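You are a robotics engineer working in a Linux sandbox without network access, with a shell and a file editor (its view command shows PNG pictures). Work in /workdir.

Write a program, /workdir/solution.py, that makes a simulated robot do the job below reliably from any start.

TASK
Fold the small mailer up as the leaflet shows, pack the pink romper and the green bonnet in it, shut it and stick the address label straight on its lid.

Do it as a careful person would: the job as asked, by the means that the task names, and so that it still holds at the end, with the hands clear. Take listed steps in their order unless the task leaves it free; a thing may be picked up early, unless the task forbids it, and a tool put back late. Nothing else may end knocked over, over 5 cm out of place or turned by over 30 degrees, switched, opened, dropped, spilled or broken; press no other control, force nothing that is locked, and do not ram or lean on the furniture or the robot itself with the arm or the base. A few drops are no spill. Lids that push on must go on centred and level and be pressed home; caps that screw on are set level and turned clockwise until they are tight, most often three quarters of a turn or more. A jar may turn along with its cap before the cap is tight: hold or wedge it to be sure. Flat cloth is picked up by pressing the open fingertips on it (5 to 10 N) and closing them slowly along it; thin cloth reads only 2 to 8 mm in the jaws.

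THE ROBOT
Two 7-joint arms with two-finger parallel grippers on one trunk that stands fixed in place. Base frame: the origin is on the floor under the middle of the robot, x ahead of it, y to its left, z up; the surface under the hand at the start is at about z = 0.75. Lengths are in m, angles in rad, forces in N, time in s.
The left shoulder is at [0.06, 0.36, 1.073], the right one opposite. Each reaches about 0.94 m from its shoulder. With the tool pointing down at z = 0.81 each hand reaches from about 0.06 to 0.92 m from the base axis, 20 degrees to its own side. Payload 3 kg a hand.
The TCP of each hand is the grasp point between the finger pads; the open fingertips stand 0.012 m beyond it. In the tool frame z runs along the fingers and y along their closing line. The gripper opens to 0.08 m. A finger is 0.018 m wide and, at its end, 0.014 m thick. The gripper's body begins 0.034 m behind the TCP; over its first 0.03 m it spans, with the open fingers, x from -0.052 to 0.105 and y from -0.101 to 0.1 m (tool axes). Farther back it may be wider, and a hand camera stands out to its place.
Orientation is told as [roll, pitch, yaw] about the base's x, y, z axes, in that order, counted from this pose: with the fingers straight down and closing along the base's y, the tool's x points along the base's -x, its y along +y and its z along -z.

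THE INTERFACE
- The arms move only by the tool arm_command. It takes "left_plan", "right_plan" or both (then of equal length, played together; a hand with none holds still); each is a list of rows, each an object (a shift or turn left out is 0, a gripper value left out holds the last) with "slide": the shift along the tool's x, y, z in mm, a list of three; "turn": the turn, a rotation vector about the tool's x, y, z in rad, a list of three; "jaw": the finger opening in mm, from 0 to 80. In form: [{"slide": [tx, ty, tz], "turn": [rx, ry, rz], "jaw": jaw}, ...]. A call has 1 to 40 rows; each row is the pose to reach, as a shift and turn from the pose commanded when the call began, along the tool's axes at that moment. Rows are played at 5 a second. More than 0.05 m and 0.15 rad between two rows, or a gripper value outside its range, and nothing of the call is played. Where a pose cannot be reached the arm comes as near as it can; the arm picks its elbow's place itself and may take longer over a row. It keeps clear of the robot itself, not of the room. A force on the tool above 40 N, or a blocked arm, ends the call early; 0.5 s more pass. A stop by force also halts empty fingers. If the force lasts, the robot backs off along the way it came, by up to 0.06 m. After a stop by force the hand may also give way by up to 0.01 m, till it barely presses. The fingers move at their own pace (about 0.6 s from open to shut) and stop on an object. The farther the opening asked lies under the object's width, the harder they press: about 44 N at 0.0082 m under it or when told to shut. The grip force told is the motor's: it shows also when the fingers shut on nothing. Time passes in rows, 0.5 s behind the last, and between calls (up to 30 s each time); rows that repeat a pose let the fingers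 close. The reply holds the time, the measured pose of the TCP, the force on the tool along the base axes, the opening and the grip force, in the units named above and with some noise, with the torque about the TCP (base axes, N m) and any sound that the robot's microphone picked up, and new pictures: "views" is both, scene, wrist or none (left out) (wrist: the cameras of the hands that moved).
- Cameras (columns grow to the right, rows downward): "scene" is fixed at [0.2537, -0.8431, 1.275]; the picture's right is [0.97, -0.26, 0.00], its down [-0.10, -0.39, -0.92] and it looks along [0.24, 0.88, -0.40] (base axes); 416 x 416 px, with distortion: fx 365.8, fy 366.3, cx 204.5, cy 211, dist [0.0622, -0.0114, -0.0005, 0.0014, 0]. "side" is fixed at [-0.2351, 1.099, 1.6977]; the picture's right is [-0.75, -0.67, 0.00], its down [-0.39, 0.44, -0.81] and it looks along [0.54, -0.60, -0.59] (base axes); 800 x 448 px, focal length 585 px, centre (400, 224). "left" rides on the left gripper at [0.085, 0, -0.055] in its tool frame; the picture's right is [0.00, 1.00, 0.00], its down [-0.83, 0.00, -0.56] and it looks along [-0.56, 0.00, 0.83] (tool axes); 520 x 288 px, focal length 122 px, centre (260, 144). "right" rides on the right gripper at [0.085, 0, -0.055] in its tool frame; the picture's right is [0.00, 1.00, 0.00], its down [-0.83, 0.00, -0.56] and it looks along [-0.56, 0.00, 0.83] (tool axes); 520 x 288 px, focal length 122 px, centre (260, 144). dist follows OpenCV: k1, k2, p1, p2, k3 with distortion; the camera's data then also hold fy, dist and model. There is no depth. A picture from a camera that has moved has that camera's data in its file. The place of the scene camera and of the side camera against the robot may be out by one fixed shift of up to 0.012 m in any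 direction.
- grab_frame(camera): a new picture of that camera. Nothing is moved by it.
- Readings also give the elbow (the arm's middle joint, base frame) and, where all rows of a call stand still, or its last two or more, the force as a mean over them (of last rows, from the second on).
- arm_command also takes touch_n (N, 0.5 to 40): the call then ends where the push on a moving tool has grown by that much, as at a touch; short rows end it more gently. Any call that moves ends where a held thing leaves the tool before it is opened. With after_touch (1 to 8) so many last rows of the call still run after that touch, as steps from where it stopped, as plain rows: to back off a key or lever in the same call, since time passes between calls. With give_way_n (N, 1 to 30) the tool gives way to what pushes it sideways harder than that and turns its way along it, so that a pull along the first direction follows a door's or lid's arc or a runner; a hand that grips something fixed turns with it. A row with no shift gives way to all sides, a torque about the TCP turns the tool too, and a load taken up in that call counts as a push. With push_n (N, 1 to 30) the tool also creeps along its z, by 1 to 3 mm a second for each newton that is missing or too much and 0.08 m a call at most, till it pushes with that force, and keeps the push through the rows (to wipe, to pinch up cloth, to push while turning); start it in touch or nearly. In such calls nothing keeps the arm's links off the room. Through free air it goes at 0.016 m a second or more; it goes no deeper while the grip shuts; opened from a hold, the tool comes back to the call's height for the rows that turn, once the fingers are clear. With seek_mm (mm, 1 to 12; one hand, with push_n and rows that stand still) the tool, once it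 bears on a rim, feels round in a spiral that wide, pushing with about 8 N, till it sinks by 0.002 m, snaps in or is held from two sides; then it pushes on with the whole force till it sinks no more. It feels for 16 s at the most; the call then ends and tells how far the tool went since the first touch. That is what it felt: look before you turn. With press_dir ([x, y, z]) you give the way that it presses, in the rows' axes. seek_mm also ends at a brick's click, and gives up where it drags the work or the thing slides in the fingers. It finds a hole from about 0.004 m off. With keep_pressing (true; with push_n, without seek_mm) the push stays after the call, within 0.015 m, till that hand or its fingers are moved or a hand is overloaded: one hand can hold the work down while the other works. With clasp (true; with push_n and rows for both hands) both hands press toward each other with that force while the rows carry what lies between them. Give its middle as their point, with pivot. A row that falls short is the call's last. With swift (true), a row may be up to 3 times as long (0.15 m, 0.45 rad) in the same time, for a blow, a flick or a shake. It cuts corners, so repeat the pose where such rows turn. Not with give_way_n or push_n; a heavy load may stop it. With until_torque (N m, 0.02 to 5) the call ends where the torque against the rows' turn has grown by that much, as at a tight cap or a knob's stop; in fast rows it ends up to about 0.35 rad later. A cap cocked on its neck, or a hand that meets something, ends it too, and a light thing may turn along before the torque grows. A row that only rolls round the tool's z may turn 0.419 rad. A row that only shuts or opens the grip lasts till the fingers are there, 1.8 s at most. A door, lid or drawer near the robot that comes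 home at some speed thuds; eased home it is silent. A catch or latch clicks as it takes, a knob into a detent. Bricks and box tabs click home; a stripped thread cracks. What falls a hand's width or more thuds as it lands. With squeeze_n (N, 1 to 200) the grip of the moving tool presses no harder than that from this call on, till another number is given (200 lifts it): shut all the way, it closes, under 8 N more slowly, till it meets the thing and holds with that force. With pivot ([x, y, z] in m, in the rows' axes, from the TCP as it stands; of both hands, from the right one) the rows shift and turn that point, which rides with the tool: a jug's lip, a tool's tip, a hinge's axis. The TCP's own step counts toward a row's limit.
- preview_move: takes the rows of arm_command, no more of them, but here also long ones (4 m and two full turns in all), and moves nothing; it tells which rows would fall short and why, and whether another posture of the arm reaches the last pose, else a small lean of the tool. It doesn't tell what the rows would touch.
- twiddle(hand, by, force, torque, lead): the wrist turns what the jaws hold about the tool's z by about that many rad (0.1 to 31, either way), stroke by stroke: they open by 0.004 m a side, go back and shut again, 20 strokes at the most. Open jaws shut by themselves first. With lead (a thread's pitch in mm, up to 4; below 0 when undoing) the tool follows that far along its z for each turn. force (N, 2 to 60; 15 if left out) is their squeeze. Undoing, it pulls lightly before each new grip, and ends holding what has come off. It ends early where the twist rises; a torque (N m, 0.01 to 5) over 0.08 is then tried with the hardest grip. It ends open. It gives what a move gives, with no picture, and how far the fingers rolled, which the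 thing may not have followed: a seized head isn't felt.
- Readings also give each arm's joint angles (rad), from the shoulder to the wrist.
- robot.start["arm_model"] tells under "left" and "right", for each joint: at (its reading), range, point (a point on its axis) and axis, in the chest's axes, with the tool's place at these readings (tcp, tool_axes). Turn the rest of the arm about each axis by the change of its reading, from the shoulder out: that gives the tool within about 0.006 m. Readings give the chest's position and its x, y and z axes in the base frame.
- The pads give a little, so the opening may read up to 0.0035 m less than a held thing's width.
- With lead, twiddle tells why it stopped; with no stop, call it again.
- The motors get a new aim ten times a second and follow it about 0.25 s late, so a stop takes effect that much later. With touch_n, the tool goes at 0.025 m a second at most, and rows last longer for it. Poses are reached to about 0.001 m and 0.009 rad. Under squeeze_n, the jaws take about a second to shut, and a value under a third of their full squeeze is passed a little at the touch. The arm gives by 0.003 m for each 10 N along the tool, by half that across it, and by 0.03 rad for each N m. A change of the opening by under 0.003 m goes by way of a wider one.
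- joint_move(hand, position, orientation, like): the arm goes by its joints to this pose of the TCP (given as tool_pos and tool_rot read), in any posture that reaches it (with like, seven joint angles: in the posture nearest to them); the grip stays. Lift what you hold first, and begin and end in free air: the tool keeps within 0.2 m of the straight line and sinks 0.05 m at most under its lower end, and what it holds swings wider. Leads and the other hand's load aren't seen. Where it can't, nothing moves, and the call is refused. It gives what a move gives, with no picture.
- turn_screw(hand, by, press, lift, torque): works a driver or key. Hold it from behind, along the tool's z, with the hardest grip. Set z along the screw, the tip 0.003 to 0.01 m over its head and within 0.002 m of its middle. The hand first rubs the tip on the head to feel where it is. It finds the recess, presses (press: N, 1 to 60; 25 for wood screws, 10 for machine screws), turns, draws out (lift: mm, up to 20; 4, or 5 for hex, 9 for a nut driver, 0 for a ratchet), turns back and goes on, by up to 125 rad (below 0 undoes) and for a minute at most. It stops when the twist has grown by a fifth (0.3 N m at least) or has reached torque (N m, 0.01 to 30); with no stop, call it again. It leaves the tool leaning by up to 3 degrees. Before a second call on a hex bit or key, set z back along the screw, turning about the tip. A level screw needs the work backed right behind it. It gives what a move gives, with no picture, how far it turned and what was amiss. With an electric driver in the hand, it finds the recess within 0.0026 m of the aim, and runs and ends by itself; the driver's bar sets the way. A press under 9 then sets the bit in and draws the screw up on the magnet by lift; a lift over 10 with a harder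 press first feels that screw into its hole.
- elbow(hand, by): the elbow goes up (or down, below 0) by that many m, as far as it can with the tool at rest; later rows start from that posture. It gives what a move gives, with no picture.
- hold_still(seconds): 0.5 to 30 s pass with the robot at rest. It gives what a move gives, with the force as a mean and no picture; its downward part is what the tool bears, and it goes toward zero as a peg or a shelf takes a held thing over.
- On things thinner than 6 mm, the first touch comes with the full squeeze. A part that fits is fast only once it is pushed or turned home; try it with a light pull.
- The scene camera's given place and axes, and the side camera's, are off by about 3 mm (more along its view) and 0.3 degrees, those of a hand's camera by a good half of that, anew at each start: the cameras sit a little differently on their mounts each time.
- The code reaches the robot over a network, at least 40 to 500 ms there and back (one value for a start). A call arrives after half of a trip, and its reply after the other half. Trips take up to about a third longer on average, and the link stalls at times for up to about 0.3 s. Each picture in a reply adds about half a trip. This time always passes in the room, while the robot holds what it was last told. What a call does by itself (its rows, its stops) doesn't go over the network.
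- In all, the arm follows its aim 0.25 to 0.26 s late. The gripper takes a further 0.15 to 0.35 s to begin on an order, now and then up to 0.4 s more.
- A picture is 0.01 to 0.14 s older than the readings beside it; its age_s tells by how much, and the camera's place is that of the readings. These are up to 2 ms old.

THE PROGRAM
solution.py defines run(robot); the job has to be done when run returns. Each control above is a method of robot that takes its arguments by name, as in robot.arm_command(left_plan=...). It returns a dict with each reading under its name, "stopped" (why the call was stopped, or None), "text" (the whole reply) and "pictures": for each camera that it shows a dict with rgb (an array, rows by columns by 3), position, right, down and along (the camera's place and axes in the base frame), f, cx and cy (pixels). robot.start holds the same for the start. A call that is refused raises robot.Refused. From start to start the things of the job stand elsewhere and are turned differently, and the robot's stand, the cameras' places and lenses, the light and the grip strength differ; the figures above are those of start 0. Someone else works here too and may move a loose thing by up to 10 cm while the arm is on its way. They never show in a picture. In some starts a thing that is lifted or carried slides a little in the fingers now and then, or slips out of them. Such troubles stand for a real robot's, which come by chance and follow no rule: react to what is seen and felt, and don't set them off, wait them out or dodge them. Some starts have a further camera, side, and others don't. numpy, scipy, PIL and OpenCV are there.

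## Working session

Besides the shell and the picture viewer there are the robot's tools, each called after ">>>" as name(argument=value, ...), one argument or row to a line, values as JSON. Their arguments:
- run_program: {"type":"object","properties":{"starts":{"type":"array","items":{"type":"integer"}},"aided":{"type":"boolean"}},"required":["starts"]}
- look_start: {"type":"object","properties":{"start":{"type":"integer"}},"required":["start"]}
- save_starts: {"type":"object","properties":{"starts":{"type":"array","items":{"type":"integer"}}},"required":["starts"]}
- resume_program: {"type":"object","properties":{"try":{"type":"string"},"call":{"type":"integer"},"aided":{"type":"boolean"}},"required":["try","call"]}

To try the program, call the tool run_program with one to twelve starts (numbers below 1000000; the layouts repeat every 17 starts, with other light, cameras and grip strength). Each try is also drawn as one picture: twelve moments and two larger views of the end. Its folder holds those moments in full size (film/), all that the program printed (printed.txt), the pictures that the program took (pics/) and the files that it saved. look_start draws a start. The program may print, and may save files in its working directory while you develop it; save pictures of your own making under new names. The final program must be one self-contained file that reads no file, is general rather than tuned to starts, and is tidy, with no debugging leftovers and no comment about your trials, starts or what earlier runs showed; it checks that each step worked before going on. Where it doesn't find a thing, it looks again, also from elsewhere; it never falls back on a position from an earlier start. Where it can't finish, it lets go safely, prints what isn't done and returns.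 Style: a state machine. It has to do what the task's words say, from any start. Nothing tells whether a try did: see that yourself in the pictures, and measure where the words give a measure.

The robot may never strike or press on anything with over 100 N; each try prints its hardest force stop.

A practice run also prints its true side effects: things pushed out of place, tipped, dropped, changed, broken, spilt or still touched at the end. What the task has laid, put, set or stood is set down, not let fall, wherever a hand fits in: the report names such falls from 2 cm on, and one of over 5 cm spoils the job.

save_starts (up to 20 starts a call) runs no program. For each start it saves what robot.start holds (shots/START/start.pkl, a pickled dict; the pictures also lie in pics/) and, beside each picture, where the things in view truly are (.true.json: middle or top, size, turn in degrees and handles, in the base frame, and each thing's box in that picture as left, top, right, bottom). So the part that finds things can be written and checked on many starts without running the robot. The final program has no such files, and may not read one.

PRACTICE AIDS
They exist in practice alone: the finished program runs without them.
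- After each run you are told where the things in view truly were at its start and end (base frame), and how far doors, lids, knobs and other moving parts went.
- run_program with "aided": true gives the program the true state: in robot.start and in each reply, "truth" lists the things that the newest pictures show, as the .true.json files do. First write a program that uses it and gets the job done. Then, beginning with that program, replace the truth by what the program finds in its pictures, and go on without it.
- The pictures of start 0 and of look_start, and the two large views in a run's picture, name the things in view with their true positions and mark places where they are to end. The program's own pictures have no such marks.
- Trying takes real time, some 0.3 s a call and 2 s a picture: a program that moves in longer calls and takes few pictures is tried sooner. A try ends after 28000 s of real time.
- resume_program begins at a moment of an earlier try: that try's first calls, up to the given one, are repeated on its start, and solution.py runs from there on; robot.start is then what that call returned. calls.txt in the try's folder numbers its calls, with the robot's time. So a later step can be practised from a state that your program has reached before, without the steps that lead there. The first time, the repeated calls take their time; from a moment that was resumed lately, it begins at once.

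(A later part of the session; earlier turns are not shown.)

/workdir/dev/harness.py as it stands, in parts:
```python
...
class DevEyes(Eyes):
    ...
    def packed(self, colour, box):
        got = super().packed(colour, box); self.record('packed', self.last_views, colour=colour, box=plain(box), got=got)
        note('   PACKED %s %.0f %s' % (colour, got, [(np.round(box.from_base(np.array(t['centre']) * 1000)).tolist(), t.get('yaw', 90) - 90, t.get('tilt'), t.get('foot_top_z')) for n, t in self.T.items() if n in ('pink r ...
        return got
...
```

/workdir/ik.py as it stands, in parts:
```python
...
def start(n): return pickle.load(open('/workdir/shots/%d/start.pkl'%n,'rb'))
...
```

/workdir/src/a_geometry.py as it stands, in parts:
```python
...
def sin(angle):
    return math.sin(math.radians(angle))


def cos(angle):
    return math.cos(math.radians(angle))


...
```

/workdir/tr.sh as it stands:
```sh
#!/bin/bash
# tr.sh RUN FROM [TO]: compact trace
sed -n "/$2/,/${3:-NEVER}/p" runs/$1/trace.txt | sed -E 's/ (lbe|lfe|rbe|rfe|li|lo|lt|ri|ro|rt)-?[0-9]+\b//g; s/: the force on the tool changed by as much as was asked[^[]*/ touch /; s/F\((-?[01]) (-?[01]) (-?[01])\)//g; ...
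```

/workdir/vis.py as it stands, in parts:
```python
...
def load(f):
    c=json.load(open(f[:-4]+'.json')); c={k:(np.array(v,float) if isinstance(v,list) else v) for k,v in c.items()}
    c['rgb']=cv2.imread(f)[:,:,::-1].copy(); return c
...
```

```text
truly, at the end (base frame, m): small mailer middle [0.397, -0.05, 0.751], turned -90.0 degrees; pink romper middle [0.397, 0.292, 0.758], turned 22.0 degrees; small mailer inside top [0.401, -0.05, 0.753], turned -90.0 degrees; green bonnet middle [0.345, 0.398, 0.759], turned -179.0 degrees; address label middle [0.356, -0.429, 0.825], turned -76.0 degrees; small mailer left inner wall middle [0.397, 0.157, 0.751], turned to -0.0 degrees (shut 90.0, open 0.0); small mailer right inner wall middle [0.397, -0.257, 0.751], turned to -0.0 degrees (shut 90.0, open 0.0); small mailer left wall top middle [0.397, 0.122, 0.751], turned to -0.0 degrees (shut 90.0, open 0.0); small mailer right wall top middle [0.397, -0.222, 0.751], turned to -0.0 degrees (shut 90.0, open 0.0); small mailer right back ear middle [0.476, -0.171, 0.751], turned to 0.0 degrees (shut 90.0, open 0.0); small mailer left back ear middle [0.476, 0.071, 0.751], turned to 0.0 degrees (shut 90.0, open 0.0); small mailer left outer wall middle [0.397, 0.086, 0.751], turned to -0.0 degrees (shut 90.0, open 0.0); small mailer right outer wall middle [0.397, -0.186, 0.751], turned to -0.0 degrees (shut 90.0, open 0.0); small mailer right lid wing middle [0.557, -0.166, 0.751], turned to 0.0 degrees (shut 90.0, open 0.0); small mailer left lid wing middle [0.557, 0.066, 0.751], turned to 0.0 degrees (shut 90.0, open 0.0); small mailer left front ear middle [0.318, 0.071, 0.751], turned to -0.0 degrees (shut 90.0, open 0.0)
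truly, parts that move: small mailer right lid wing turns from 90 (shut) to 0 (open) degrees: 0 at the start, 0 to 0 on the way, 0 at the end; small mailer right back ear turns from 90 (shut) to 0 (open) degrees: 0 at the start, 0 to 0 on the way, 0 at the end; small mailer tuck flap turns from 90 (shut) to 0 (open) degrees: -0 at the start, -0 to -0 on the way, -0 at the end; small mailer right inner wall turns from 90 (shut) to 0 (open) degrees: -0 at the start, -0 to -0 on the way, -0 at the end; small mailer left inner wall turns from 90 (shut) to 0 (open) degrees: -0 at the start, -0 to -0 on the way, -0 at the end; small mailer right wall top turns from 90 (shut) to 0 (open) degrees: -0 at the start, -0 to -0 on the way, -0 at the end; small mailer lid turns from 90 (shut) to 0 (open) degrees: -0 at the start, -0 to -0 on the way, -0 at the end; small mailer left back ear turns from 90 (shut) to 0 (open) degrees: 0 at the start, 0 to 0 on the way, 0 at the end
TROUBLE overhang 18 stopped in row 6 (left hand): the force on the tool passed its limit at 40 N (the readings are from after the stop); the commanded pose is n
END overhang t=20 wall=34

start 13: the program ran to its end; ended at 234 s after 100 calls; force stops 1, the hardest at 40 N; side effects: order box front is still touched; picture: runs/069_start13/film.png
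truly, at the start (base frame, m): small mailer middle [0.547, 0.0, 0.751], turned -90.0 degrees; pink romper middle [0.58, 0.305, 0.758], turned 0.0 degrees; small mailer inside top [0.551, 0.0, 0.753], turned -90.0 degrees; green bonnet middle [0.594, 0.406, 0.759], turned -19.0 degrees; address label middle [0.526, -0.362, 0.825], turned -86.0 degrees; label feeder middle [0.569, -0.359, 0.787], turned -86.0 degrees; small mailer right inner wall middle [0.547, -0.207, 0.751], turned to -0.0 degrees (shut 90.0, open 0.0); small mailer right wall top middle [0.547, -0.172, 0.751], turned to -0.0 degrees (shut 90.0, open 0.0); small mailer right outer wall middle [0.547, -0.136, 0.751], turned to -0.0 degrees (shut 90.0, open 0.0); small mailer right back ear middle [0.626, -0.121, 0.751], turned to 0.0 degrees (shut 90.0, open 0.0); small mailer left inner wall middle [0.547, 0.207, 0.751], turned to -0.0 degrees (shut 90.0, open 0.0); small mailer left wall top middle [0.547, 0.172, 0.751], turned to -0.0 degrees (shut 90.0, open 0.0); small mailer right front ear middle [0.468, -0.121, 0.751], turned to -0.0 degrees (shut 90.0, open 0.0); small mailer right lid wing middle [0.707, -0.116, 0.751], turned to 0.0 degrees (shut 90.0, open 0.0); small mailer left outer wall middle [0.547, 0.136, 0.751], turned to -0.0 degrees (shut 90.0, open 0.0); small mailer left front ear middle [0.468, 0.121, 0.751], turned to -0.0 degrees (shut 90.0, open 0.0)
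truly, at the end (base frame, m): small mailer middle [0.554, -0.002, 0.752], turned -90.0 degrees; pink romper middle [0.58, 0.305, 0.758], turned 0.0 degrees; small mailer inside top [0.558, -0.002, 0.753], turned -90.0 degrees; green bonnet middle [0.594, 0.406, 0.759], turned -19.0 degrees; address label middle [0.526, -0.362, 0.825], turned -86.0 degrees; small mailer left front ear middle [0.499, 0.12, 0.782], turned to -1.0 degrees (shut 90.0, open 0.0); small mailer right back ear middle [0.61, -0.123, 0.781], turned to -1.1 degrees (shut 90.0, open 0.0); small mailer front wall middle [0.498, -0.001, 0.783], turned to 77.8 degrees (shut 90.0, open 0.0); small mailer right lid wing middle [0.628, -0.118, 0.86], turned to 0.3 degrees (shut 90.0, open 0.0); small mailer right wall top middle [0.553, -0.173, 0.752], turned to -0.0 degrees (shut 90.0, open 0.0); small mailer right inner wall middle [0.553, -0.208, 0.752], turned to -0.0 degrees (shut 90.0, open 0.0); small mailer right outer wall middle [0.553, -0.138, 0.752], turned to 0.1 degrees (shut 90.0, open 0.0); small mailer left outer wall middle [0.554, 0.134, 0.752], turned to 0.2 degrees (shut 90.0, open 0.0); small mailer left wall top middle [0.554, 0.17, 0.752], turned to -0.6 degrees (shut 90.0, open 0.0); small mailer left back ear middle [0.611, 0.119, 0.781], turned to -1.1 degrees (shut 90.0, open 0.0); small mailer right front ear middle [0.518, -0.106, 0.786], turned to 77.2 degrees (shut 90.0, open 0.0)
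truly, parts that move: small mailer right inner wall turns from 90 (shut) to 0 (open) degrees: -0 at the start, -0 to -0 on the way, -0 at the end; small mailer right wall top turns from 90 (shut) to 0 (open) degrees: -0 at the start, -0 to -0 on the way, -0 at the end; small mailer right outer wall turns from 90 (shut) to 0 (open) degrees: -0 at the start, -0 to 0.4 on the way, 0.1 at the end; small mailer right back ear turns from 90 (shut) to 0 (open) degrees: 0 at the start, -1.2 to 0.3 on the way, -1.1 at the end; small mailer left inner wall turns from 90 (shut) to 0 (open) degrees: -0 at the start, -0 to 0.8 on the way, 0.5 at the end; small mailer left wall top turns from 90 (shut) to 0 (open) degrees: -0 at the start, -0.7 to -0 on the way, -0.6 at the end; small mailer right front ear turns from 90 (shut) to 0 (open) degrees: -0 at the start, -4.6 to 135.6 on the way, 77.2 at the end; small mailer right lid wing turns from 90 (shut) to 0 (open) degrees: 0 at the start, 0 to 0.3 on the way, 0.3 at the end
TROUBLE fold_right 97 stopped in row 18 (right hand): the force on the tool passed its limit at 40 N (the readings are from after the stop); the commanded pose is
END fold_right t=232 wall=362

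start 1: the program ran to its end; ended at 510 s after 217 calls; force stops 0; side effects: none; picture: runs/069_start1/film.png
truly, at the start (base frame, m): small mailer middle [0.597, -0.05, 0.751], turned -90.0 degrees; pink romper middle [0.627, 0.27, 0.758], turned -7.0 degrees; small mailer inside top [0.601, -0.05, 0.753], turned -90.0 degrees; green bonnet middle [0.606, 0.399, 0.759], turned 82.0 degrees; address label middle [0.585, -0.407, 0.825], turned -111.0 degrees; small mailer right inner wall middle [0.597, -0.257, 0.751], turned to -0.0 degrees (shut 90.0, open 0.0); small mailer right wall top middle [0.597, -0.222, 0.751], turned to -0.0 degrees (shut 90.0, open 0.0); small mailer right outer wall middle [0.597, -0.186, 0.751], turned to -0.0 degrees (shut 90.0, open 0.0); small mailer right back ear middle [0.676, -0.171, 0.751], turned to 0.0 degrees (shut 90.0, open 0.0); label feeder middle [0.625, -0.422, 0.787], turned -111.0 degrees; small mailer right lid wing middle [0.757, -0.166, 0.751], turned to 0.0 degrees (shut 90.0, open 0.0); small mailer right front ear middle [0.518, -0.171, 0.751], turned to -0.0 degrees (shut 90.0, open 0.0); small mailer left inner wall middle [0.597, 0.157, 0.751], turned to -0.0 degrees (shut 90.0, open 0.0); small mailer back wall middle [0.678, -0.05, 0.751], turned to -0.0 degrees (shut 90.0, open 0.0); small mailer left wall top middle [0.597, 0.122, 0.751], turned to -0.0 degrees (shut 90.0, open 0.0); small mailer lid middle [0.757, -0.05, 0.751], turned to -0.0 degrees (shut 90.0, open 0.0)
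truly, at the end (base frame, m): small mailer middle [0.559, -0.05, 0.751], turned -90.0 degrees; pink romper middle [0.57, -0.044, 0.76]; small mailer inside top [0.563, -0.05, 0.753], turned -90.0 degrees; green bonnet middle [0.606, 0.399, 0.759], turned 82.0 degrees; address label middle [0.585, -0.407, 0.825], turned -111.0 degrees; small mailer tuck flap middle [0.617, -0.05, 0.939], turned to 0.2 degrees (shut 90.0, open 0.0); small mailer lid middle [0.613, -0.05, 0.863], turned to 0.2 degrees (shut 90.0, open 0.0); small mailer left lid wing middle [0.613, 0.066, 0.863], turned to -0.3 degrees (shut 90.0, open 0.0); small mailer right lid wing middle [0.613, -0.166, 0.863], turned to -0.1 degrees (shut 90.0, open 0.0); small mailer left wall top middle [0.558, 0.05, 0.817], turned to 88.1 degrees (shut 90.0, open 0.0); small mailer right wall top middle [0.559, -0.151, 0.817], turned to 82.1 degrees (shut 90.0, open 0.0); small mailer left inner wall middle [0.558, 0.046, 0.785], turned to 91.2 degrees (shut 90.0, open 0.0); small mailer front wall middle [0.51, -0.05, 0.784], turned to 89.4 degrees (shut 90.0, open 0.0); small mailer left outer wall middle [0.558, 0.053, 0.784], turned to 89.6 degrees (shut 90.0, open 0.0); small mailer back wall middle [0.609, -0.05, 0.784], turned to 86.9 degrees (shut 90.0, open 0.0); small mailer left front ear middle [0.531, 0.05, 0.783], turned to 89.4 degrees (shut 90.0, open 0.0)
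truly, parts that move: small mailer right inner wall turns from 90 (shut) to 0 (open) degrees: -0 at the start, -0 to 110.6 on the way, 97.2 at the end; small mailer right wall top turns from 90 (shut) to 0 (open) degrees: -0 at the start, -0 to 91.2 on the way, 82.1 at the end; small mailer right outer wall turns from 90 (shut) to 0 (open) degrees: -0 at the start, -0 to 90.4 on the way, 89.6 at the end; small mailer right back ear turns from 90 (shut) to 0 (open) degrees: 0 at the start, -1.2 to 133.8 on the way, 89.4 at the end; small mailer right lid wing turns from 90 (shut) to 0 (open) degrees: 0 at the start, -0.1 to 0.3 on the way, -0.1 at the end; small mailer right front ear turns from 90 (shut) to 0 (open) degrees: -0 at the start, -5.1 to 140.5 on the way, 89.4 at the end; small mailer left inner wall turns from 90 (shut) to 0 (open) degrees: -0 at the start, -0 to 110.8 on the way, 91.2 at the end; small mailer back wall turns from 90 (shut) to 0 (open) degrees: -0 at the start, -0 to 132.6 on the way, 86.9 at the end
TROUBLE pack_romper 214 the pink garment is not in the mailer
END pack_romper t=509 wall=930

start 5: the program ran to its end; ended at 314 s after 144 calls; force stops 0; side effects: none; picture: runs/069_start5/film.png
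truly, at the start (base frame, m): small mailer middle [0.547, -0.1, 0.751], turned -90.0 degrees; pink romper middle [0.591, 0.241, 0.758], turned 6.0 degrees; small mailer inside top [0.551, -0.1, 0.753], turned -90.0 degrees; green bonnet middle [0.513, 0.367, 0.759], turned -85.0 degrees; address label middle [0.547, -0.46, 0.825], turned -90.0 degrees; small mailer right inner wall middle [0.547, -0.307, 0.751], turned to -0.0 degrees (shut 90.0, open 0.0); small mailer right wall top middle [0.547, -0.272, 0.751], turned to -0.0 degrees (shut 90.0, open 0.0); small mailer right back ear middle [0.626, -0.221, 0.751], turned to 0.0 degrees (shut 90.0, open 0.0); small mailer right outer wall middle [0.547, -0.236, 0.751], turned to -0.0 degrees (shut 90.0, open 0.0); label feeder middle [0.59, -0.46, 0.787], turned -90.0 degrees; small mailer right lid wing middle [0.707, -0.216, 0.751], turned to 0.0 degrees (shut 90.0, open 0.0); small mailer right front ear middle [0.467, -0.221, 0.751], turned to -0.0 degrees (shut 90.0, open 0.0); small mailer left inner wall middle [0.547, 0.107, 0.751], turned to -0.0 degrees (shut 90.0, open 0.0); bagged navy top middle [0.817, 0.327, 0.782], turned -88.0 degrees; small mailer left wall top middle [0.547, 0.072, 0.751], turned to -0.0 degrees (shut 90.0, open 0.0); small mailer left back ear middle [0.626, 0.021, 0.751], turned to 0.0 degrees (shut 90.0, open 0.0)
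truly, at the end (base frame, m): small mailer middle [0.554, -0.094, 0.751], turned -89.0 degrees; pink romper middle [0.591, 0.241, 0.758], turned 6.0 degrees; small mailer inside top [0.558, -0.094, 0.753], turned -89.0 degrees; green bonnet middle [0.513, 0.367, 0.759], turned -85.0 degrees; address label middle [0.547, -0.46, 0.825], turned -90.0 degrees; small mailer left lid wing middle [0.619, 0.022, 0.861], turned to 0.1 degrees (shut 90.0, open 0.0); small mailer right lid wing middle [0.623, -0.209, 0.861], turned to 0.2 degrees (shut 90.0, open 0.0); small mailer right wall top middle [0.556, -0.239, 0.805], turned to 50.7 degrees (shut 90.0, open 0.0); small mailer right inner wall middle [0.555, -0.208, 0.817], turned to 62.9 degrees (shut 90.0, open 0.0); small mailer tuck flap middle [0.632, -0.093, 0.937], turned to 0.6 degrees (shut 90.0, open 0.0); small mailer left front ear middle [0.499, 0.026, 0.782], turned to -0.8 degrees (shut 90.0, open 0.0); small mailer right outer wall middle [0.556, -0.219, 0.777], turned to 49.9 degrees (shut 90.0, open 0.0); small mailer right front ear middle [0.523, -0.197, 0.785], turned to 83.6 degrees (shut 90.0, open 0.0); small mailer left back ear middle [0.606, 0.028, 0.782], turned to -1.0 degrees (shut 90.0, open 0.0); small mailer right back ear middle [0.589, -0.198, 0.786], turned to 77.5 degrees (shut 90.0, open 0.0); small mailer left inner wall middle [0.551, 0.112, 0.754], turned to 1.0 degrees (shut 90.0, open 0.0)
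truly, parts that move: small mailer right inner wall turns from 90 (shut) to 0 (open) degrees: -0 at the start, -0 to 110.3 on the way, 62.9 at the end; small mailer right wall top turns from 90 (shut) to 0 (open) degrees: -0 at the start, -0 to 92.8 on the way, 50.7 at the end; small mailer right back ear turns from 90 (shut) to 0 (open) degrees: 0 at the start, -1.2 to 136.2 on the way, 77.5 at the end; small mailer right outer wall turns from 90 (shut) to 0 (open) degrees: -0 at the start, -0 to 90.4 on the way, 49.9 at the end; small mailer right lid wing turns from 90 (shut) to 0 (open) degrees: 0 at the start, 0 to 0.3 on the way, 0.2 at the end; small mailer right front ear turns from 90 (shut) to 0 (open) degrees: -0 at the start, -5.9 to 141.6 on the way, 83.6 at the end; small mailer left inner wall turns from 90 (shut) to 0 (open) degrees: -0 at the start, -0 to 3.1 on the way, 1 at the end; small mailer left wall top turns from 90 (shut) to 0 (open) degrees: -0 at the start, -0.6 to 3.6 on the way, 1.2 at the end
TROUBLE fold_right 141 the right wall did not lock
END fold_right t=312 wall=536

start 11: the program ran to its end; ended at 140 s after 78 calls; force stops 0; side effects: order box left inner is still touched; picture: runs/069_start11/film.png
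truly, at the start (base frame, m): small mailer middle [0.389, 0.1, 0.751], turned -87.0 degrees; pink romper middle [0.433, 0.437, 0.758], turned -7.0 degrees; small mailer inside top [0.393, 0.101, 0.753], turned -87.0 degrees; green bonnet middle [0.399, 0.561, 0.759], turned 134.0 degrees; address label middle [0.381, -0.283, 0.825], turned -77.0 degrees; small mailer right lid wing middle [0.555, -0.006, 0.751], turned to 0.0 degrees (shut 90.0, open 0.0); small mailer right back ear middle [0.475, -0.016, 0.751], turned to 0.0 degrees (shut 90.0, open 0.0); small mailer left inner wall middle [0.376, 0.307, 0.751], turned to -0.0 degrees (shut 90.0, open 0.0); small mailer lid middle [0.549, 0.11, 0.751], turned to 0.0 degrees (shut 90.0, open 0.0); small mailer tuck flap middle [0.625, 0.114, 0.751], turned to -0.0 degrees (shut 90.0, open 0.0); small mailer left wall top middle [0.379, 0.272, 0.751], turned to -0.0 degrees (shut 90.0, open 0.0); small mailer back wall middle [0.47, 0.105, 0.751], turned to -0.0 degrees (shut 90.0, open 0.0); small mailer right outer wall middle [0.397, -0.035, 0.751], turned to -0.0 degrees (shut 90.0, open 0.0); small mailer right wall top middle [0.399, -0.071, 0.751], turned to -0.0 degrees (shut 90.0, open 0.0); bagged navy top middle [0.667, 0.527, 0.782], turned -88.0 degrees; small mailer right inner wall middle [0.401, -0.106, 0.751], turned to -0.0 degrees (shut 90.0, open 0.0)
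truly, at the end (base frame, m): small mailer middle [0.502, 0.102, 0.752], turned -90.0 degrees; pink romper middle [0.433, 0.437, 0.758], turned -7.0 degrees; small mailer inside top [0.506, 0.102, 0.753], turned -90.0 degrees; green bonnet middle [0.399, 0.561, 0.759], turned 134.0 degrees; address label middle [0.381, -0.283, 0.825], turned -77.0 degrees; small mailer left inner wall middle [0.502, 0.308, 0.751], turned to 0.5 degrees (shut 90.0, open 0.0); small mailer left wall top middle [0.502, 0.274, 0.751], turned to -0.4 degrees (shut 90.0, open 0.0); small mailer tuck flap middle [0.718, 0.102, 0.837], turned to -0.0 degrees (shut 90.0, open 0.0); small mailer left outer wall middle [0.502, 0.238, 0.752], turned to -0.0 degrees (shut 90.0, open 0.0); small mailer left front ear middle [0.449, 0.223, 0.782], turned to -1.0 degrees (shut 90.0, open 0.0); small mailer left back ear middle [0.578, 0.223, 0.766], turned to 0.3 degrees (shut 90.0, open 0.0); small mailer lid middle [0.65, 0.102, 0.803], turned to 0.3 degrees (shut 90.0, open 0.0); small mailer right lid wing middle [0.65, -0.014, 0.802], turned to 0.1 degrees (shut 90.0, open 0.0); small mailer left lid wing middle [0.65, 0.218, 0.802], turned to 0.3 degrees (shut 90.0, open 0.0); front flap middle [0.929, 0.165, 0.877], turned to 0.0 degrees (shut 0.0, open 90.0); front flap middle [0.923, 0.166, 0.793], turned to 0.0 degrees (shut 0.0, open 90.0)
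truly, parts that move: small mailer right lid wing turns from 90 (shut) to 0 (open) degrees: 0 at the start, 0 to 0.1 on the way, 0.1 at the end; small mailer right back ear turns from 90 (shut) to 0 (open) degrees: 0 at the start, 0 to 0.1 on the way, 0.1 at the end; small mailer left inner wall turns from 90 (shut) to 0 (open) degrees: -0 at the start, -0 to 0.5 on the way, 0.5 at the end; small mailer lid turns from 90 (shut) to 0 (open) degrees: 0 at the start, 0 to 1.1 on the way, 0.3 at the end; small mailer tuck flap turns from 90 (shut) to 0 (open) degrees: -0 at the start, -0 to -0 on the way, -0 at the end; small mailer left wall top turns from 90 (shut) to 0 (open) degrees: -0 at the start, -0.4 to -0 on the way, -0.4 at the end; small mailer back wall turns from 90 (shut) to 0 (open) degrees: -0 at the start, -0 to 70.1 on the way, 27 at the end; small mailer right outer wall turns from 90 (shut) to 0 (open) degrees: -0 at the start, -0 to 0.1 on the way, 0 at the end
TROUBLE raise_back 75 a hand could not reach its place
END raise_back t=139 wall=220

start 16: the program ran to its end; ended at 212 s after 100 calls; force stops 1, the hardest at 40 N; side effects: order box front is still touched; picture: runs/069_start16/film.png
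truly, at the start (base frame, m): small mailer middle [0.588, -0.05, 0.751], turned -88.0 degrees; pink romper middle [0.581, 0.285, 0.758], turned -17.0 degrees; small mailer inside top [0.592, -0.05, 0.753], turned -88.0 degrees; green bonnet middle [0.622, 0.39, 0.759], turned 175.0 degrees; address label middle [0.568, -0.405, 0.825], turned -98.0 degrees; small mailer right outer wall middle [0.592, -0.186, 0.751], turned to -0.0 degrees (shut 90.0, open 0.0); small mailer right wall top middle [0.593, -0.221, 0.751], turned to -0.0 degrees (shut 90.0, open 0.0); small mailer right back ear middle [0.671, -0.169, 0.751], turned to 0.0 degrees (shut 90.0, open 0.0); small mailer right inner wall middle [0.594, -0.256, 0.751], turned to -0.0 degrees (shut 90.0, open 0.0); small mailer right front ear middle [0.512, -0.173, 0.751], turned to -0.0 degrees (shut 90.0, open 0.0); small mailer right lid wing middle [0.751, -0.161, 0.751], turned to 0.0 degrees (shut 90.0, open 0.0); small mailer back wall middle [0.669, -0.047, 0.751], turned to -0.0 degrees (shut 90.0, open 0.0); small mailer front wall middle [0.508, -0.052, 0.751], turned to 0.0 degrees (shut 90.0, open 0.0); label feeder middle [0.611, -0.41, 0.787], turned -98.0 degrees; small mailer left inner wall middle [0.582, 0.157, 0.751], turned to -0.0 degrees (shut 90.0, open 0.0); small mailer lid middle [0.749, -0.045, 0.751], turned to 0.0 degrees (shut 90.0, open 0.0)
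truly, at the end (base frame, m): small mailer middle [0.557, -0.051, 0.752], turned -90.0 degrees; pink romper middle [0.581, 0.285, 0.758], turned -17.0 degrees; small mailer inside top [0.561, -0.051, 0.753], turned -90.0 degrees; green bonnet middle [0.622, 0.39, 0.759], turned 175.0 degrees; address label middle [0.568, -0.405, 0.825], turned -98.0 degrees; small mailer left front ear middle [0.501, 0.07, 0.782], turned to -1.1 degrees (shut 90.0, open 0.0); small mailer right back ear middle [0.614, -0.172, 0.782], turned to -1.1 degrees (shut 90.0, open 0.0); small mailer front wall middle [0.502, -0.051, 0.783], turned to 77.6 degrees (shut 90.0, open 0.0); small mailer right wall top middle [0.558, -0.223, 0.752], turned to -0.0 degrees (shut 90.0, open 0.0); small mailer right lid wing middle [0.631, -0.166, 0.86], turned to 0.3 degrees (shut 90.0, open 0.0); small mailer right inner wall middle [0.559, -0.258, 0.752], turned to -0.0 degrees (shut 90.0, open 0.0); small mailer right outer wall middle [0.558, -0.187, 0.752], turned to 0.0 degrees (shut 90.0, open 0.0); small mailer left outer wall middle [0.556, 0.085, 0.752], turned to 0.1 degrees (shut 90.0, open 0.0); small mailer left wall top middle [0.556, 0.121, 0.752], turned to -0.5 degrees (shut 90.0, open 0.0); small mailer left back ear middle [0.612, 0.071, 0.782], turned to -1.1 degrees (shut 90.0, open 0.0); small mailer right front ear middle [0.523, -0.153, 0.786], turned to 85.0 degrees (shut 90.0, open 0.0)
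truly, parts that move: small mailer right outer wall turns from 90 (shut) to 0 (open) degrees: -0 at the start, -0 to 0.5 on the way, 0 at the end; small mailer right wall top turns from 90 (shut) to 0 (open) degrees: -0 at the start, -0 to -0 on the way, -0 at the end; small mailer right back ear turns from 90 (shut) to 0 (open) degrees: 0 at the start, -1.1 to 0.3 on the way, -1.1 at the end; small mailer right inner wall turns from 90 (shut) to 0 (open) degrees: -0 at the start, -0 to -0 on the way, -0 at the end; small mailer right front ear turns from 90 (shut) to 0 (open) degrees: -0 at the start, -4.8 to 143.4 on the way, 85 at the end; small mailer right lid wing turns from 90 (shut) to 0 (open) degrees: 0 at the start, 0 to 0.3 on the way, 0.3 at the end; small mailer back wall turns from 90 (shut) to 0 (open) degrees: -0 at the start, -0 to 133.5 on the way, 77.3 at the end; small mailer front wall turns from 90 (shut) to 0 (open) degrees: 0 at the start, 0 to 137.1 on the way, 77.6 at the end
TROUBLE fold_right 97 stopped in row 18 (right hand): the force on the tool passed its limit at 40 N (the readings are from after the stop); the commanded pose is
END fold_right t=212 wall=321

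start 8: the program ran to its end; ended at 553 s after 249 calls; force stops 0; side effects: none; picture: runs/069_start8/film.png
truly, at the start (base frame, m): small mailer middle [0.397, -0.05, 0.751], turned -90.0 degrees; pink romper middle [0.436, 0.263, 0.758], turned 5.0 degrees; small mailer inside top [0.401, -0.05, 0.753], turned -90.0 degrees; green bonnet middle [0.399, 0.399, 0.759], turned 95.0 degrees; address label middle [0.387, -0.438, 0.825], turned -104.0 degrees; small mailer right lid wing middle [0.557, -0.166, 0.751], turned to 0.0 degrees (shut 90.0, open 0.0); small mailer right back ear middle [0.476, -0.171, 0.751], turned to 0.0 degrees (shut 90.0, open 0.0); small mailer left inner wall middle [0.397, 0.157, 0.751], turned to -0.0 degrees (shut 90.0, open 0.0); bagged grey top middle [0.629, -0.491, 0.783], turned -91.0 degrees; small mailer left back ear middle [0.476, 0.071, 0.751], turned to 0.0 degrees (shut 90.0, open 0.0); label feeder middle [0.428, -0.448, 0.787], turned -104.0 degrees; small mailer right inner wall middle [0.397, -0.257, 0.751], turned to -0.0 degrees (shut 90.0, open 0.0); small mailer left wall top middle [0.397, 0.122, 0.751], turned to -0.0 degrees (shut 90.0, open 0.0); bagged light blue top middle [0.629, -0.522, 0.798], turned -88.0 degrees; small mailer left lid wing middle [0.557, 0.066, 0.751], turned to 0.0 degrees (shut 90.0, open 0.0); small mailer right wall top middle [0.397, -0.222, 0.751], turned to -0.0 degrees (shut 90.0, open 0.0)
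truly, at the end (base frame, m): small mailer middle [0.559, -0.058, 0.751], turned -90.0 degrees; pink romper middle [0.558, -0.061, 0.76]; small mailer inside top [0.563, -0.058, 0.753], turned -90.0 degrees; green bonnet middle [0.562, -0.06, 0.772]; address label middle [0.387, -0.438, 0.825], turned -104.0 degrees; small mailer tuck flap middle [0.617, -0.059, 0.939], turned to -0.2 degrees (shut 90.0, open 0.0); small mailer lid middle [0.614, -0.059, 0.863], turned to 0.4 degrees (shut 90.0, open 0.0); small mailer left lid wing middle [0.614, 0.057, 0.863], turned to 0.0 degrees (shut 90.0, open 0.0); small mailer right lid wing middle [0.613, -0.174, 0.863], turned to 0.2 degrees (shut 90.0, open 0.0); small mailer left wall top middle [0.56, 0.042, 0.817], turned to 84.4 degrees (shut 90.0, open 0.0); small mailer right wall top middle [0.559, -0.159, 0.817], turned to 82.2 degrees (shut 90.0, open 0.0); small mailer left inner wall middle [0.56, 0.038, 0.786], turned to 95.0 degrees (shut 90.0, open 0.0); small mailer left outer wall middle [0.56, 0.045, 0.784], turned to 89.6 degrees (shut 90.0, open 0.0); small mailer front wall middle [0.511, -0.058, 0.784], turned to 89.7 degrees (shut 90.0, open 0.0); small mailer left front ear middle [0.533, 0.042, 0.783], turned to 89.4 degrees (shut 90.0, open 0.0); small mailer left back ear middle [0.589, 0.042, 0.784], turned to 89.4 degrees (shut 90.0, open 0.0)
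truly, parts that move: small mailer right lid wing turns from 90 (shut) to 0 (open) degrees: 0 at the start, 0 to 0.3 on the way, 0.2 at the end; small mailer right back ear turns from 90 (shut) to 0 (open) degrees: 0 at the start, -1.1 to 135.4 on the way, 89.4 at the end; small mailer left inner wall turns from 90 (shut) to 0 (open) degrees: -0 at the start, -0 to 110.1 on the way, 95 at the end; small mailer left back ear turns from 90 (shut) to 0 (open) degrees: 0 at the start, -3.6 to 138.4 on the way, 89.4 at the end; small mailer right inner wall turns from 90 (shut) to 0 (open) degrees: -0 at the start, -0 to 109.8 on the way, 97.1 at the end; small mailer left wall top turns from 90 (shut) to 0 (open) degrees: -0 at the start, -0.7 to 98.7 on the way, 84.4 at the end; small mailer left lid wing turns from 90 (shut) to 0 (open) degrees: 0 at the start, 0 to 0.1 on the way, 0 at the end; small mailer right wall top turns from 90 (shut) to 0 (open) degrees: -0 at the start, -0 to 94.7 on the way, 82.2 at the end
TROUBLE pack_bonnet 246 the green garment is not in the mailer
END pack_bonnet t=552 wall=1006
```

```bash
cd /workdir
for s in 0 2; do W=300 ./tr.sh 069_start$s "== raise_back" | tail -7; tail -2 runs/069_start$s/joints.txt; echo; done; W=300 ./tr.sh 069_start4 "== overhang"; for s in 13 16; do W=330 ./tr.sh 069_start$s "== fold_right" | tail -6;  tail -2 runs/069_start$s/joints.txt; echo; done
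```

```text
70 t138 raise_back:1164  L(0.7 190.4 5.3)F(-3 -2 7)w65.7  [ba28 fr82 box(480 103 1) y0 t0]
71 t139 raise_back:1165  L(0.7 190.4 5.1)F(-5 -2 20)w65.7
   LOOK 72 0.5s err(-1.3 -2.5 0.5) mis 0.005/0.001 fr-0 ba+0  true(480.3 102.9 0.1) ba28 fr82 box(480 103 1) y0 t0
75 t144 raise_back:1171  l(0.8 191.2 5.1)F(-5 -0 20)w65.7 R(265.9 3.3 73.8)w0.0  [lfe-1 box(480 103 1) y0 t0]
76 t149 raise_back:1173  l(0.9 191.4 5.1)F(-2 -2 20)w65.7 R(-14.7 0.4 180.0)w0.0 | right hand out of reach, approached as far as the arm can: row 23 (row 23: the arm would meet the other arm; short by 0.013 m and 0.035 rad)  [ba107 fr82 LID8 tu3 box(480 103 1) y0 t0]
!! TROUBLE a hand could not reach its place
   ba107 fr82 LID8 tu3 box(480 103 1) y0 t0
75 [0.007, 0.375, 0.171, 2.553, 0.867, 0.258, -2.239] [0.2539, 0.3456, 1.337] [0.473, 1.255, 0.192, 0.716, 0.047, 1.051, 0.489] [0.342, -0.1985, 1.0952]
76 [0.009, 0.375, 0.171, 2.553, 0.864, 0.257, -2.239] [0.2509, 0.3453, 1.3359] [0.447, 0.349, 0.356, 2.005, 0.274, 0.775, 0.552] [0.2109, -0.2554, 1.3445]

69 t134 raise_back:1163  L(-0.9 191.2 11.6)w66.3  [ba28 fr82 box(501 101 4) y0 t4]
70 t136 raise_back:1164  L(0.3 191.2 5.4)F(-1 -0 6)w66.4  [ba28 fr82 box(500 101 1) y0 t0]
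71 t138 raise_back:1165  L(0.3 191.1 5.1)F(-6 -1 19)w66.4
   LOOK 72 0.5s err(0.8 -0.9 -0.1) mis 0.001/0.000 fr-2 ba+1  true(500.3 100.9 0.1) ba28 fr82 box(500 101 1) y0 t0
75 t142 raise_back:1171  l(-2.8 191.8 5.1)F(-4 -2 18)w66.4 R(253.2 3.8 112.5)w0.0 | right hand out of reach, approached as far as the arm can: row 11 (row 11: the arm is stretched; short by 0.007 m and 0.0 rad)  [lfe-1 box(500 101 1) y0 t0]
!! TROUBLE a hand could not reach its place
   box(500 101 1) y0 t0
71 [-0.099, 0.408, 0.246, 2.513, 0.686, 0.251, -2.108] [0.26, 0.3603, 1.3304] [0.332, 0.267, 0.157, 1.948, 0.192, 1.408, 0.41] [0.2089, -0.2925, 1.3548]
75 [-0.099, 0.408, 0.248, 2.513, 0.686, 0.251, -2.108] [0.26, 0.3603, 1.3304] [0.487, 1.323, 0.192, 0.485, 0.035, 1.211, 0.506] [0.3409, -0.1952, 1.0709]

== overhang call 12 t=11 wall 20
13 t15 overhang:1065  L(72.2 199.5 32.6)w0.0 R(68.8 -200.7 30.6)w0.0
   LOOK 14 0.3s err(0.3 0.2 0.1) mis 0.002/0.002   true(397.0 -50.0 0.0)  box(397 -50 0) y0 t0
17 t18 slide_blank:1076  L(69.3 199.6 5.4)w0.0 R(70.6 -199.2 5.8)w0.0
18 t20 slide_blank:1077  L(69.8 200.0 0.6)w0.0 R(70.0 -200.4 0.5)w0.0 STOP stopped in row 6 (left hand): the force on the tool passed its limit at 40 N (the readings are from after the stop); the commanded pose is now the mea
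!! TROUBLE stopped in row 6 (left hand): the force on the tool passed its limit at 40 N (the readings are from after the stop); the commanded pose is now the measured one
    box(397 -50 0) y0 t0
94 t207 fold_ears:1229  l(-55.8 72.2 39.2)F(-1 1 11)w2.7 R(-25.6 -99.5 35.7)w0.1  [fr78 box(554 -1 1) y0 t0]
95 t226 fold_ears:1230 hold_still l(-56.2 71.8 38.9)F(-1 -0 10)w2.7  [fr78 box(553 -2 1) y-1 t0]
96 t228 fold_ears:1231  l(-56.0 71.7 38.9)F(0 -1 8)w2.7 R(-15.8 -168.7 136.1)w0.1  [ba76 fr78 box(554 -2 1) y0 t0]
97 t232 fold_ears:1233  l(-55.5 72.0 38.7)F(-2 1 4)w2.7 R(85.5 -163.5 37.3)w13.9 STOP stopped in row 18 (right hand): the force on the tool passed its limit at 40 N (the readings are from after the stop); the commanded pose is now the m  [fr78 box(554 -2 1) y0 t0]
!! TROUBLE stopped in row 18 (right hand): the force on the tool passed its limit at 40 N (the readings are from after the stop); the commanded pose is now the measured one
   fr78 box(554 -2 1) y0 t0
96 [0.52, 0.424, 0.075, 2.463, 0.112, -0.014, -1.121] [0.2335, 0.2548, 1.3265] [0.073, 0.143, 0.297, 2.447, -0.215, 0.433, 0.557] [0.1824, -0.3282, 1.3748]
97 [0.524, 0.424, 0.072, 2.461, 0.11, -0.014, -1.119] [0.2356, 0.2503, 1.3262] [-0.321, 0.7, 0.524, 2.075, 1.707, 0.552, 0.065] [0.3165, -0.4054, 1.2711]

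94 t187 fold_ears:1229  l(-56.2 69.8 40.5)F(-1 2 10)w2.7 R(-26.7 -99.9 34.6)w0.0  [fr78 box(558 -50 1) y1 t0]
95 t205 fold_ears:1230 hold_still l(-56.0 69.7 40.5)F(-1 2 11)w2.7  [fr77 box(558 -50 1) y1 t0]
96 t208 fold_ears:1231  l(-56.0 69.7 40.5)F(0 1 8)w2.7 R(-16.1 -168.5 134.6)w0.0  [ba77 fr77 box(558 -50 1) y1 t0]
97 t212 fold_ears:1233  R(85.6 -170.1 39.8)w3.1 STOP stopped in row 18 (right hand): the force on the tool passed its limit at 40 N (the readings are from after the stop); the commanded pose is now the m  [fr78 box(557 -51 1) y1 t0]
!! TROUBLE stopped in row 18 (right hand): the force on the tool passed its limit at 40 N (the readings are from after the stop); the commanded pose is now the measured one
   fr78 box(557 -51 1) y0 t0
96 [0.532, 0.473, 0.084, 2.361, -0.229, 0.031, -0.752] [0.2442, 0.2427, 1.3159] [0.014, 0.113, 0.265, 2.491, -0.173, 0.421, 0.429] [0.1745, -0.3384, 1.3807]
97 [0.532, 0.473, 0.084, 2.36, -0.229, 0.031, -0.752] [0.2442, 0.2427, 1.3159] [-0.339, 0.651, 0.422, 2.105, 1.625, 0.649, 0.119] [0.3075, -0.4121, 1.2802]
```

```bash
cd /workdir; cat clear.py | head -40; python3 - <<'E'
from PIL import Image
import glob
W=Image.new('RGB',(1400,700))
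for k,s in enumerate((13,16)):
    f=sorted(glob.glob('runs/069_start%d/pics/*_scene.png'%s))[-1]
    W.paste(Image.open(f).convert('RGB').crop((90,110,390,410)).resize((700,700),Image.LANCZOS),(k*700,0))
W.save('v/a.png')
E
```

```text
exec(open('/workdir/dev/base.py').read()); exec(open('/workdir/dev/model.py').read())
def _box(x0,x1,y0,y1,z0,z1,s=4):
    ax=[np.linspace(a,b,max(2,int(abs(b-a)/s)+1)) for a,b in ((x0,x1),(y0,y1),(z0,z1))]
    G=np.stack(np.meshgrid(*ax,indexing='ij'),-1); m=np.ones(G.shape[:3],bool); m[1:-1,1:-1,1:-1]=False
    return G[m]
def _cyl(r,z0,z1):
    a,z=np.meshgrid(np.linspace(0,6.283,50),np.arange(z0,z1,6.)); return np.stack([r*np.cos(a),r*np.sin(a),z],-1).reshape(-1,3)
_palm=_box(-1,1,-101,101,-105,-34,0.2)[::1] if False else None
def _mk():
    p=_box(-20,20,-101,101,-105,-34); p[:,0]*=1+0.55*np.clip((-34-p[:,2])/60,0,1)*(1-0.8*(np.abs(p[:,1])/101)**1)
    cam=_box(-15,15,-15,15,-14,14)@rot('y',-34).T+[95,0,-66]
    rod=np.linspace([35,0,-92],[85,0,-72],20); rod=np.vstack([rod+[0,a,b] for a in(-4,4) for b in(-4,4)])
    pil=_box(30,98,-22,22,-140,-108)@rot('z',-135).T
    return dict(palm=p,blk=_box(-52,-30,-18,18,-79,-42),cam=np.vstack([cam,rod]),l7=_cyl(45,-155,-105),pilot=pil,l6=_cyl(55,-290,-155))
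_BODY=_mk()
def hand_pts(jaw):
    d=dict(_BODY)
    for s,n in((1,'f+'),(-1,'f-')):
        t=_box(-9,9,0,15,-5,12,2); u=_box(-10,10,0,15,-34,-5,2); u[:,1]+=11*np.clip((-5-u[:,2])/19,0,1)
        for q,k in((t,'tip'),(u,'fin')):
            q=q.copy(); q[:,1]=s*(q[:,1]+jaw/2); d[k+n[1]]=q
    return d
def poly_d(P,poly):
    A=np.array(poly,float); Bv=np.roll(A,-1,0); E=Bv-A; D=P[:,None,:]-A
    t=np.clip((D*E).sum(-1)/(E*E).sum(-1),0,1); d=np.linalg.norm(D-t[...,None]*E,axis=-1).min(1)
    c=((A[:,1]>P[:,None,1])!=(Bv[:,1]>P[:,None,1]))&(P[:,None,0]<A[:,0]+(P[:,None,1]-A[:,1])*E[:,0]/np.where(E[:,1]==0,1e-9,E[:,1]))
    return np.where(c.sum(1)%2==1,0,d)
def clearance(tip,R,jaw,angles,off=(0,0,12),lim=8,boxes=(),skip=()):
    """tip: box-frame place of tool point off. returns {(part,panel): mm} under lim"""
    F=panel_frames(angles); out={}
    for n,q in hand_pts(jaw).items():
        W=(q-np.array(off))@R.T+np.array(tip)
        if W[:,2].min()<lim and n[:3]!='tip': out[(n,'table')]=W[:,2].min()
        for bn,lo,hi in boxes:
            d=np.linalg.norm(np.maximum(0,np.maximum(np.array(lo)-W,W-np.array(hi))),axis=1).min()
            if d<lim+8: out[(n,bn)]=d
        for pn,(Rp,t) in F.items():
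            if pn in skip: continue
            L=(W-t)@Rp; dz=np.maximum(0,np.abs(L[:,2]-1.25)-1.25); m=dz<lim
            if not m.any(): continue
```

View /workdir/v/a.png

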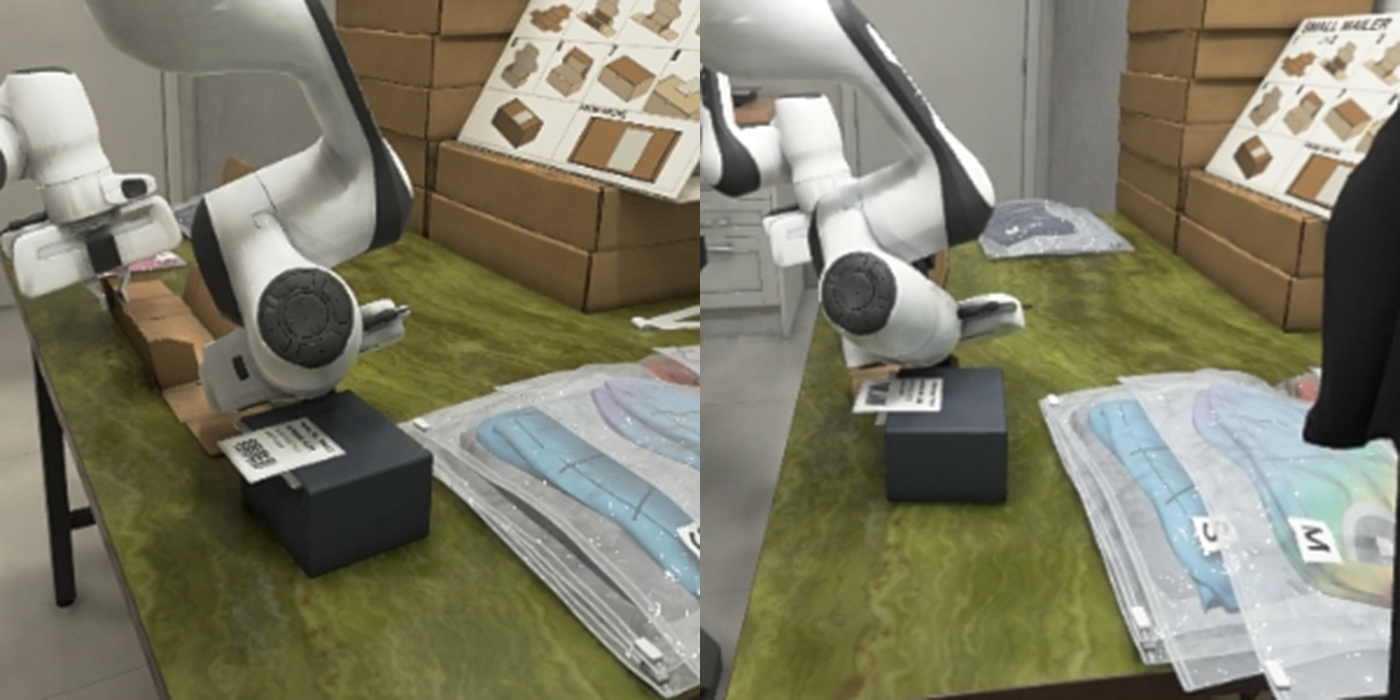

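```bash
cd /workdir; cat > dev/arm.py <<'E'
import pickle, math, re, glob, numpy as np
from scipy.spatial.transform import Rotation as Rot
S9=pickle.load(open('/workdir/shots/9/start.pkl','rb'))
class Arm:
    def __init__(s,start,h):
        m=start['arm_model'][h]; s.h=h; J=m['joints'] if 'joints' in m else m
        g=lambda k: np.array(J[k] if isinstance(J,dict) else [j[k] for j in J],float)
        s.at=g('at'); s.rng=g('range'); s.pt=g('point'); s.ax=g('axis'); s.tcp=np.array(m['tcp']); s.R0=np.array(m['tool_axes']).T
        s.c=np.array(start['chest position']); s.C=np.array(start['chest axes']).T
    def fk(s,q):
        R=np.eye(3); t=np.zeros(3); P=[];A=[]
        for i in range(7):
            P.append(R@s.pt[i]+t); A.append(R@s.ax[i])
            a=s.ax[i]; th=q[i]-s.at[i]; K=np.array([[0,-a[2],a[1]],[a[2],0,-a[0]],[-a[1],a[0],0]]); r=np.eye(3)+math.sin(th)*K+(1-math.cos(th))*K@K
            t=R@(s.pt[i]-r@s.pt[i])+t; R=R@r
        return s.C@(R@s.tcp+t)+s.c, s.C@R@s.R0, np.array(P)@s.C.T+s.c, np.array(A)@s.C.T
ARM={1:Arm(S9,'left'),-1:Arm(S9,'right')}
def joints(run):
    out={}
    for l in open('/workdir/runs/%s/joints.txt'%run):
        v=[float(x) for x in re.findall(r'-?[\d.]+(?:e-?\d+)?',l)]; out[int(v[0])]=(np.array(v[1:8]),np.array(v[11:18]))
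    return out
def seg(a,b,c,d):
    t=np.linspace(0,1,25)[:,None]; return np.linalg.norm((a+(b-a)*t)[:,None]-(c+(d-c)*t)[None],axis=2).min()
def chain(side,q):
    x,R,P,A=ARM[side].fk(q); return np.array([P[0],P[2],P[3],P[4],P[6],x-R[:,2]*0.105,x])*1000
NAMES=['up','el','fore','wr','l7','hand']
def gaps(ql,qr):
    L,R=chain(1,ql),chain(-1,qr); return np.array([[seg(L[i],L[i+1],R[j],R[j+1]) for j in range(6)] for i in range(6)])
E
cat > t28.py <<'E'
exec(open('/workdir/dev/arm.py').read())
np.set_printoptions(linewidth=200,suppress=True,precision=0)
print(ARM[1].rng.round(2).tolist())
for run,c in (('067_start9',327),('069_start0',76),('069_start10',87)):
    ql,qr=joints(run)[c]; print(run); print(gaps(ql,qr)[2:,2:]); print(chain(1,ql)[2:].tolist().__repr__()[:0],chain(1,ql)[2:].round().tolist(),chain(-1,qr)[2:].round().tolist())
best=np.full((6,6),999.)
for f in glob.glob('/workdir/runs/06[89]*/joints.txt'):
    J=joints(f.split('/')[-2])
    for c in list(J)[:-1]: best=np.minimum(best,gaps(*J[c]))
print(best[2:,2:])
E
python3 t28.py; grep -h "out of reach" runs/069_start3/trace.txt | cut -c1-400; tail -2 runs/069_start3/joints.txt
```

```text
[[-2.86, 2.86], [-1.73, 1.73], [-2.86, 2.86], [0.1, 3.04], [-2.86, 2.86], [-0.58, 3.12], [-3.65, 2.08]]
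067_start9
[[236. 236. 272. 272.]
 [193. 156. 158. 158.]
 [191. 156. 158. 158.]
 [191. 152. 152. 129.]]
 [[249.0, 256.0, 1318.0], [463.0, 42.0, 1068.0], [524.0, -35.0, 970.0], [523.0, -35.0, 975.0], [544.0, -34.0, 872.0]] [[219.0, -291.0, 1350.0], [423.0, -188.0, 1031.0], [505.0, -184.0, 919.0], [505.0, -185.0, 924.0], [507.0, -148.0, 826.0]]
069_start0
[[323. 241. 241. 208.]
 [338. 241. 241. 207.]
 [425. 300. 300. 235.]
 [425. 300. 300. 235.]]
 [[251.0, 344.0, 1337.0], [409.0, 295.0, 981.0], [478.0, 320.0, 864.0], [478.0, 322.0, 869.0], [479.0, 295.0, 767.0]] [[210.0, -256.0, 1344.0], [430.0, -3.0, 1139.0], [484.0, 73.0, 1037.0], [485.0, 72.0, 1042.0], [466.0, 98.0, 942.0]]
069_start10
[[331. 243. 243. 209.]
 [343. 243. 243. 208.]
 [429. 302. 302. 237.]
 [429. 302. 302. 237.]]
 [[251.0, 347.0, 1338.0], [405.0, 296.0, 980.0], [474.0, 321.0, 863.0], [474.0, 322.0, 868.0], [475.0, 295.0, 766.0]] [[225.0, -273.0, 1341.0], [432.0, -9.0, 1137.0], [482.0, 72.0, 1037.0], [483.0, 71.0, 1041.0], [463.0, 98.0, 942.0]]
[[237. 224. 223. 223.]
 [185. 155. 155. 147.]
 [185. 155. 155. 147.]
 [185. 151. 151. 122.]]
349 t857 rub_label:1517  L(-20.2 38.3 146.2)F(-0 -0 -0)w20.1 | left hand out of reach, approached as far as the arm can: row 5 (row 5: the arm would meet the other arm; short by 0.043 m and 0.105 rad)  [ba91 fr82 lbe89 lfe89 li92 lo90 lt87 lw89 LID92 rt82 tu87 box(555 -108 0) y1 t0]
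348 [0.262, 0.393, 0.209, 1.761, 0.154, 1.468, 0.438] [0.2491, 0.2944, 1.3348] [0.276, -0.134, 0.019, 2.365, 0.007, 0.913, 0.291] [0.0959, -0.3473, 1.3979]
349 [0.55, 0.501, 0.206, 1.799, -0.028, 0.927, 0.918] [0.2407, 0.2281, 1.3117] [0.276, -0.134, 0.019, 2.365, 0.005, 0.913, 0.293] [0.0982, -0.3485, 1.3994]
```

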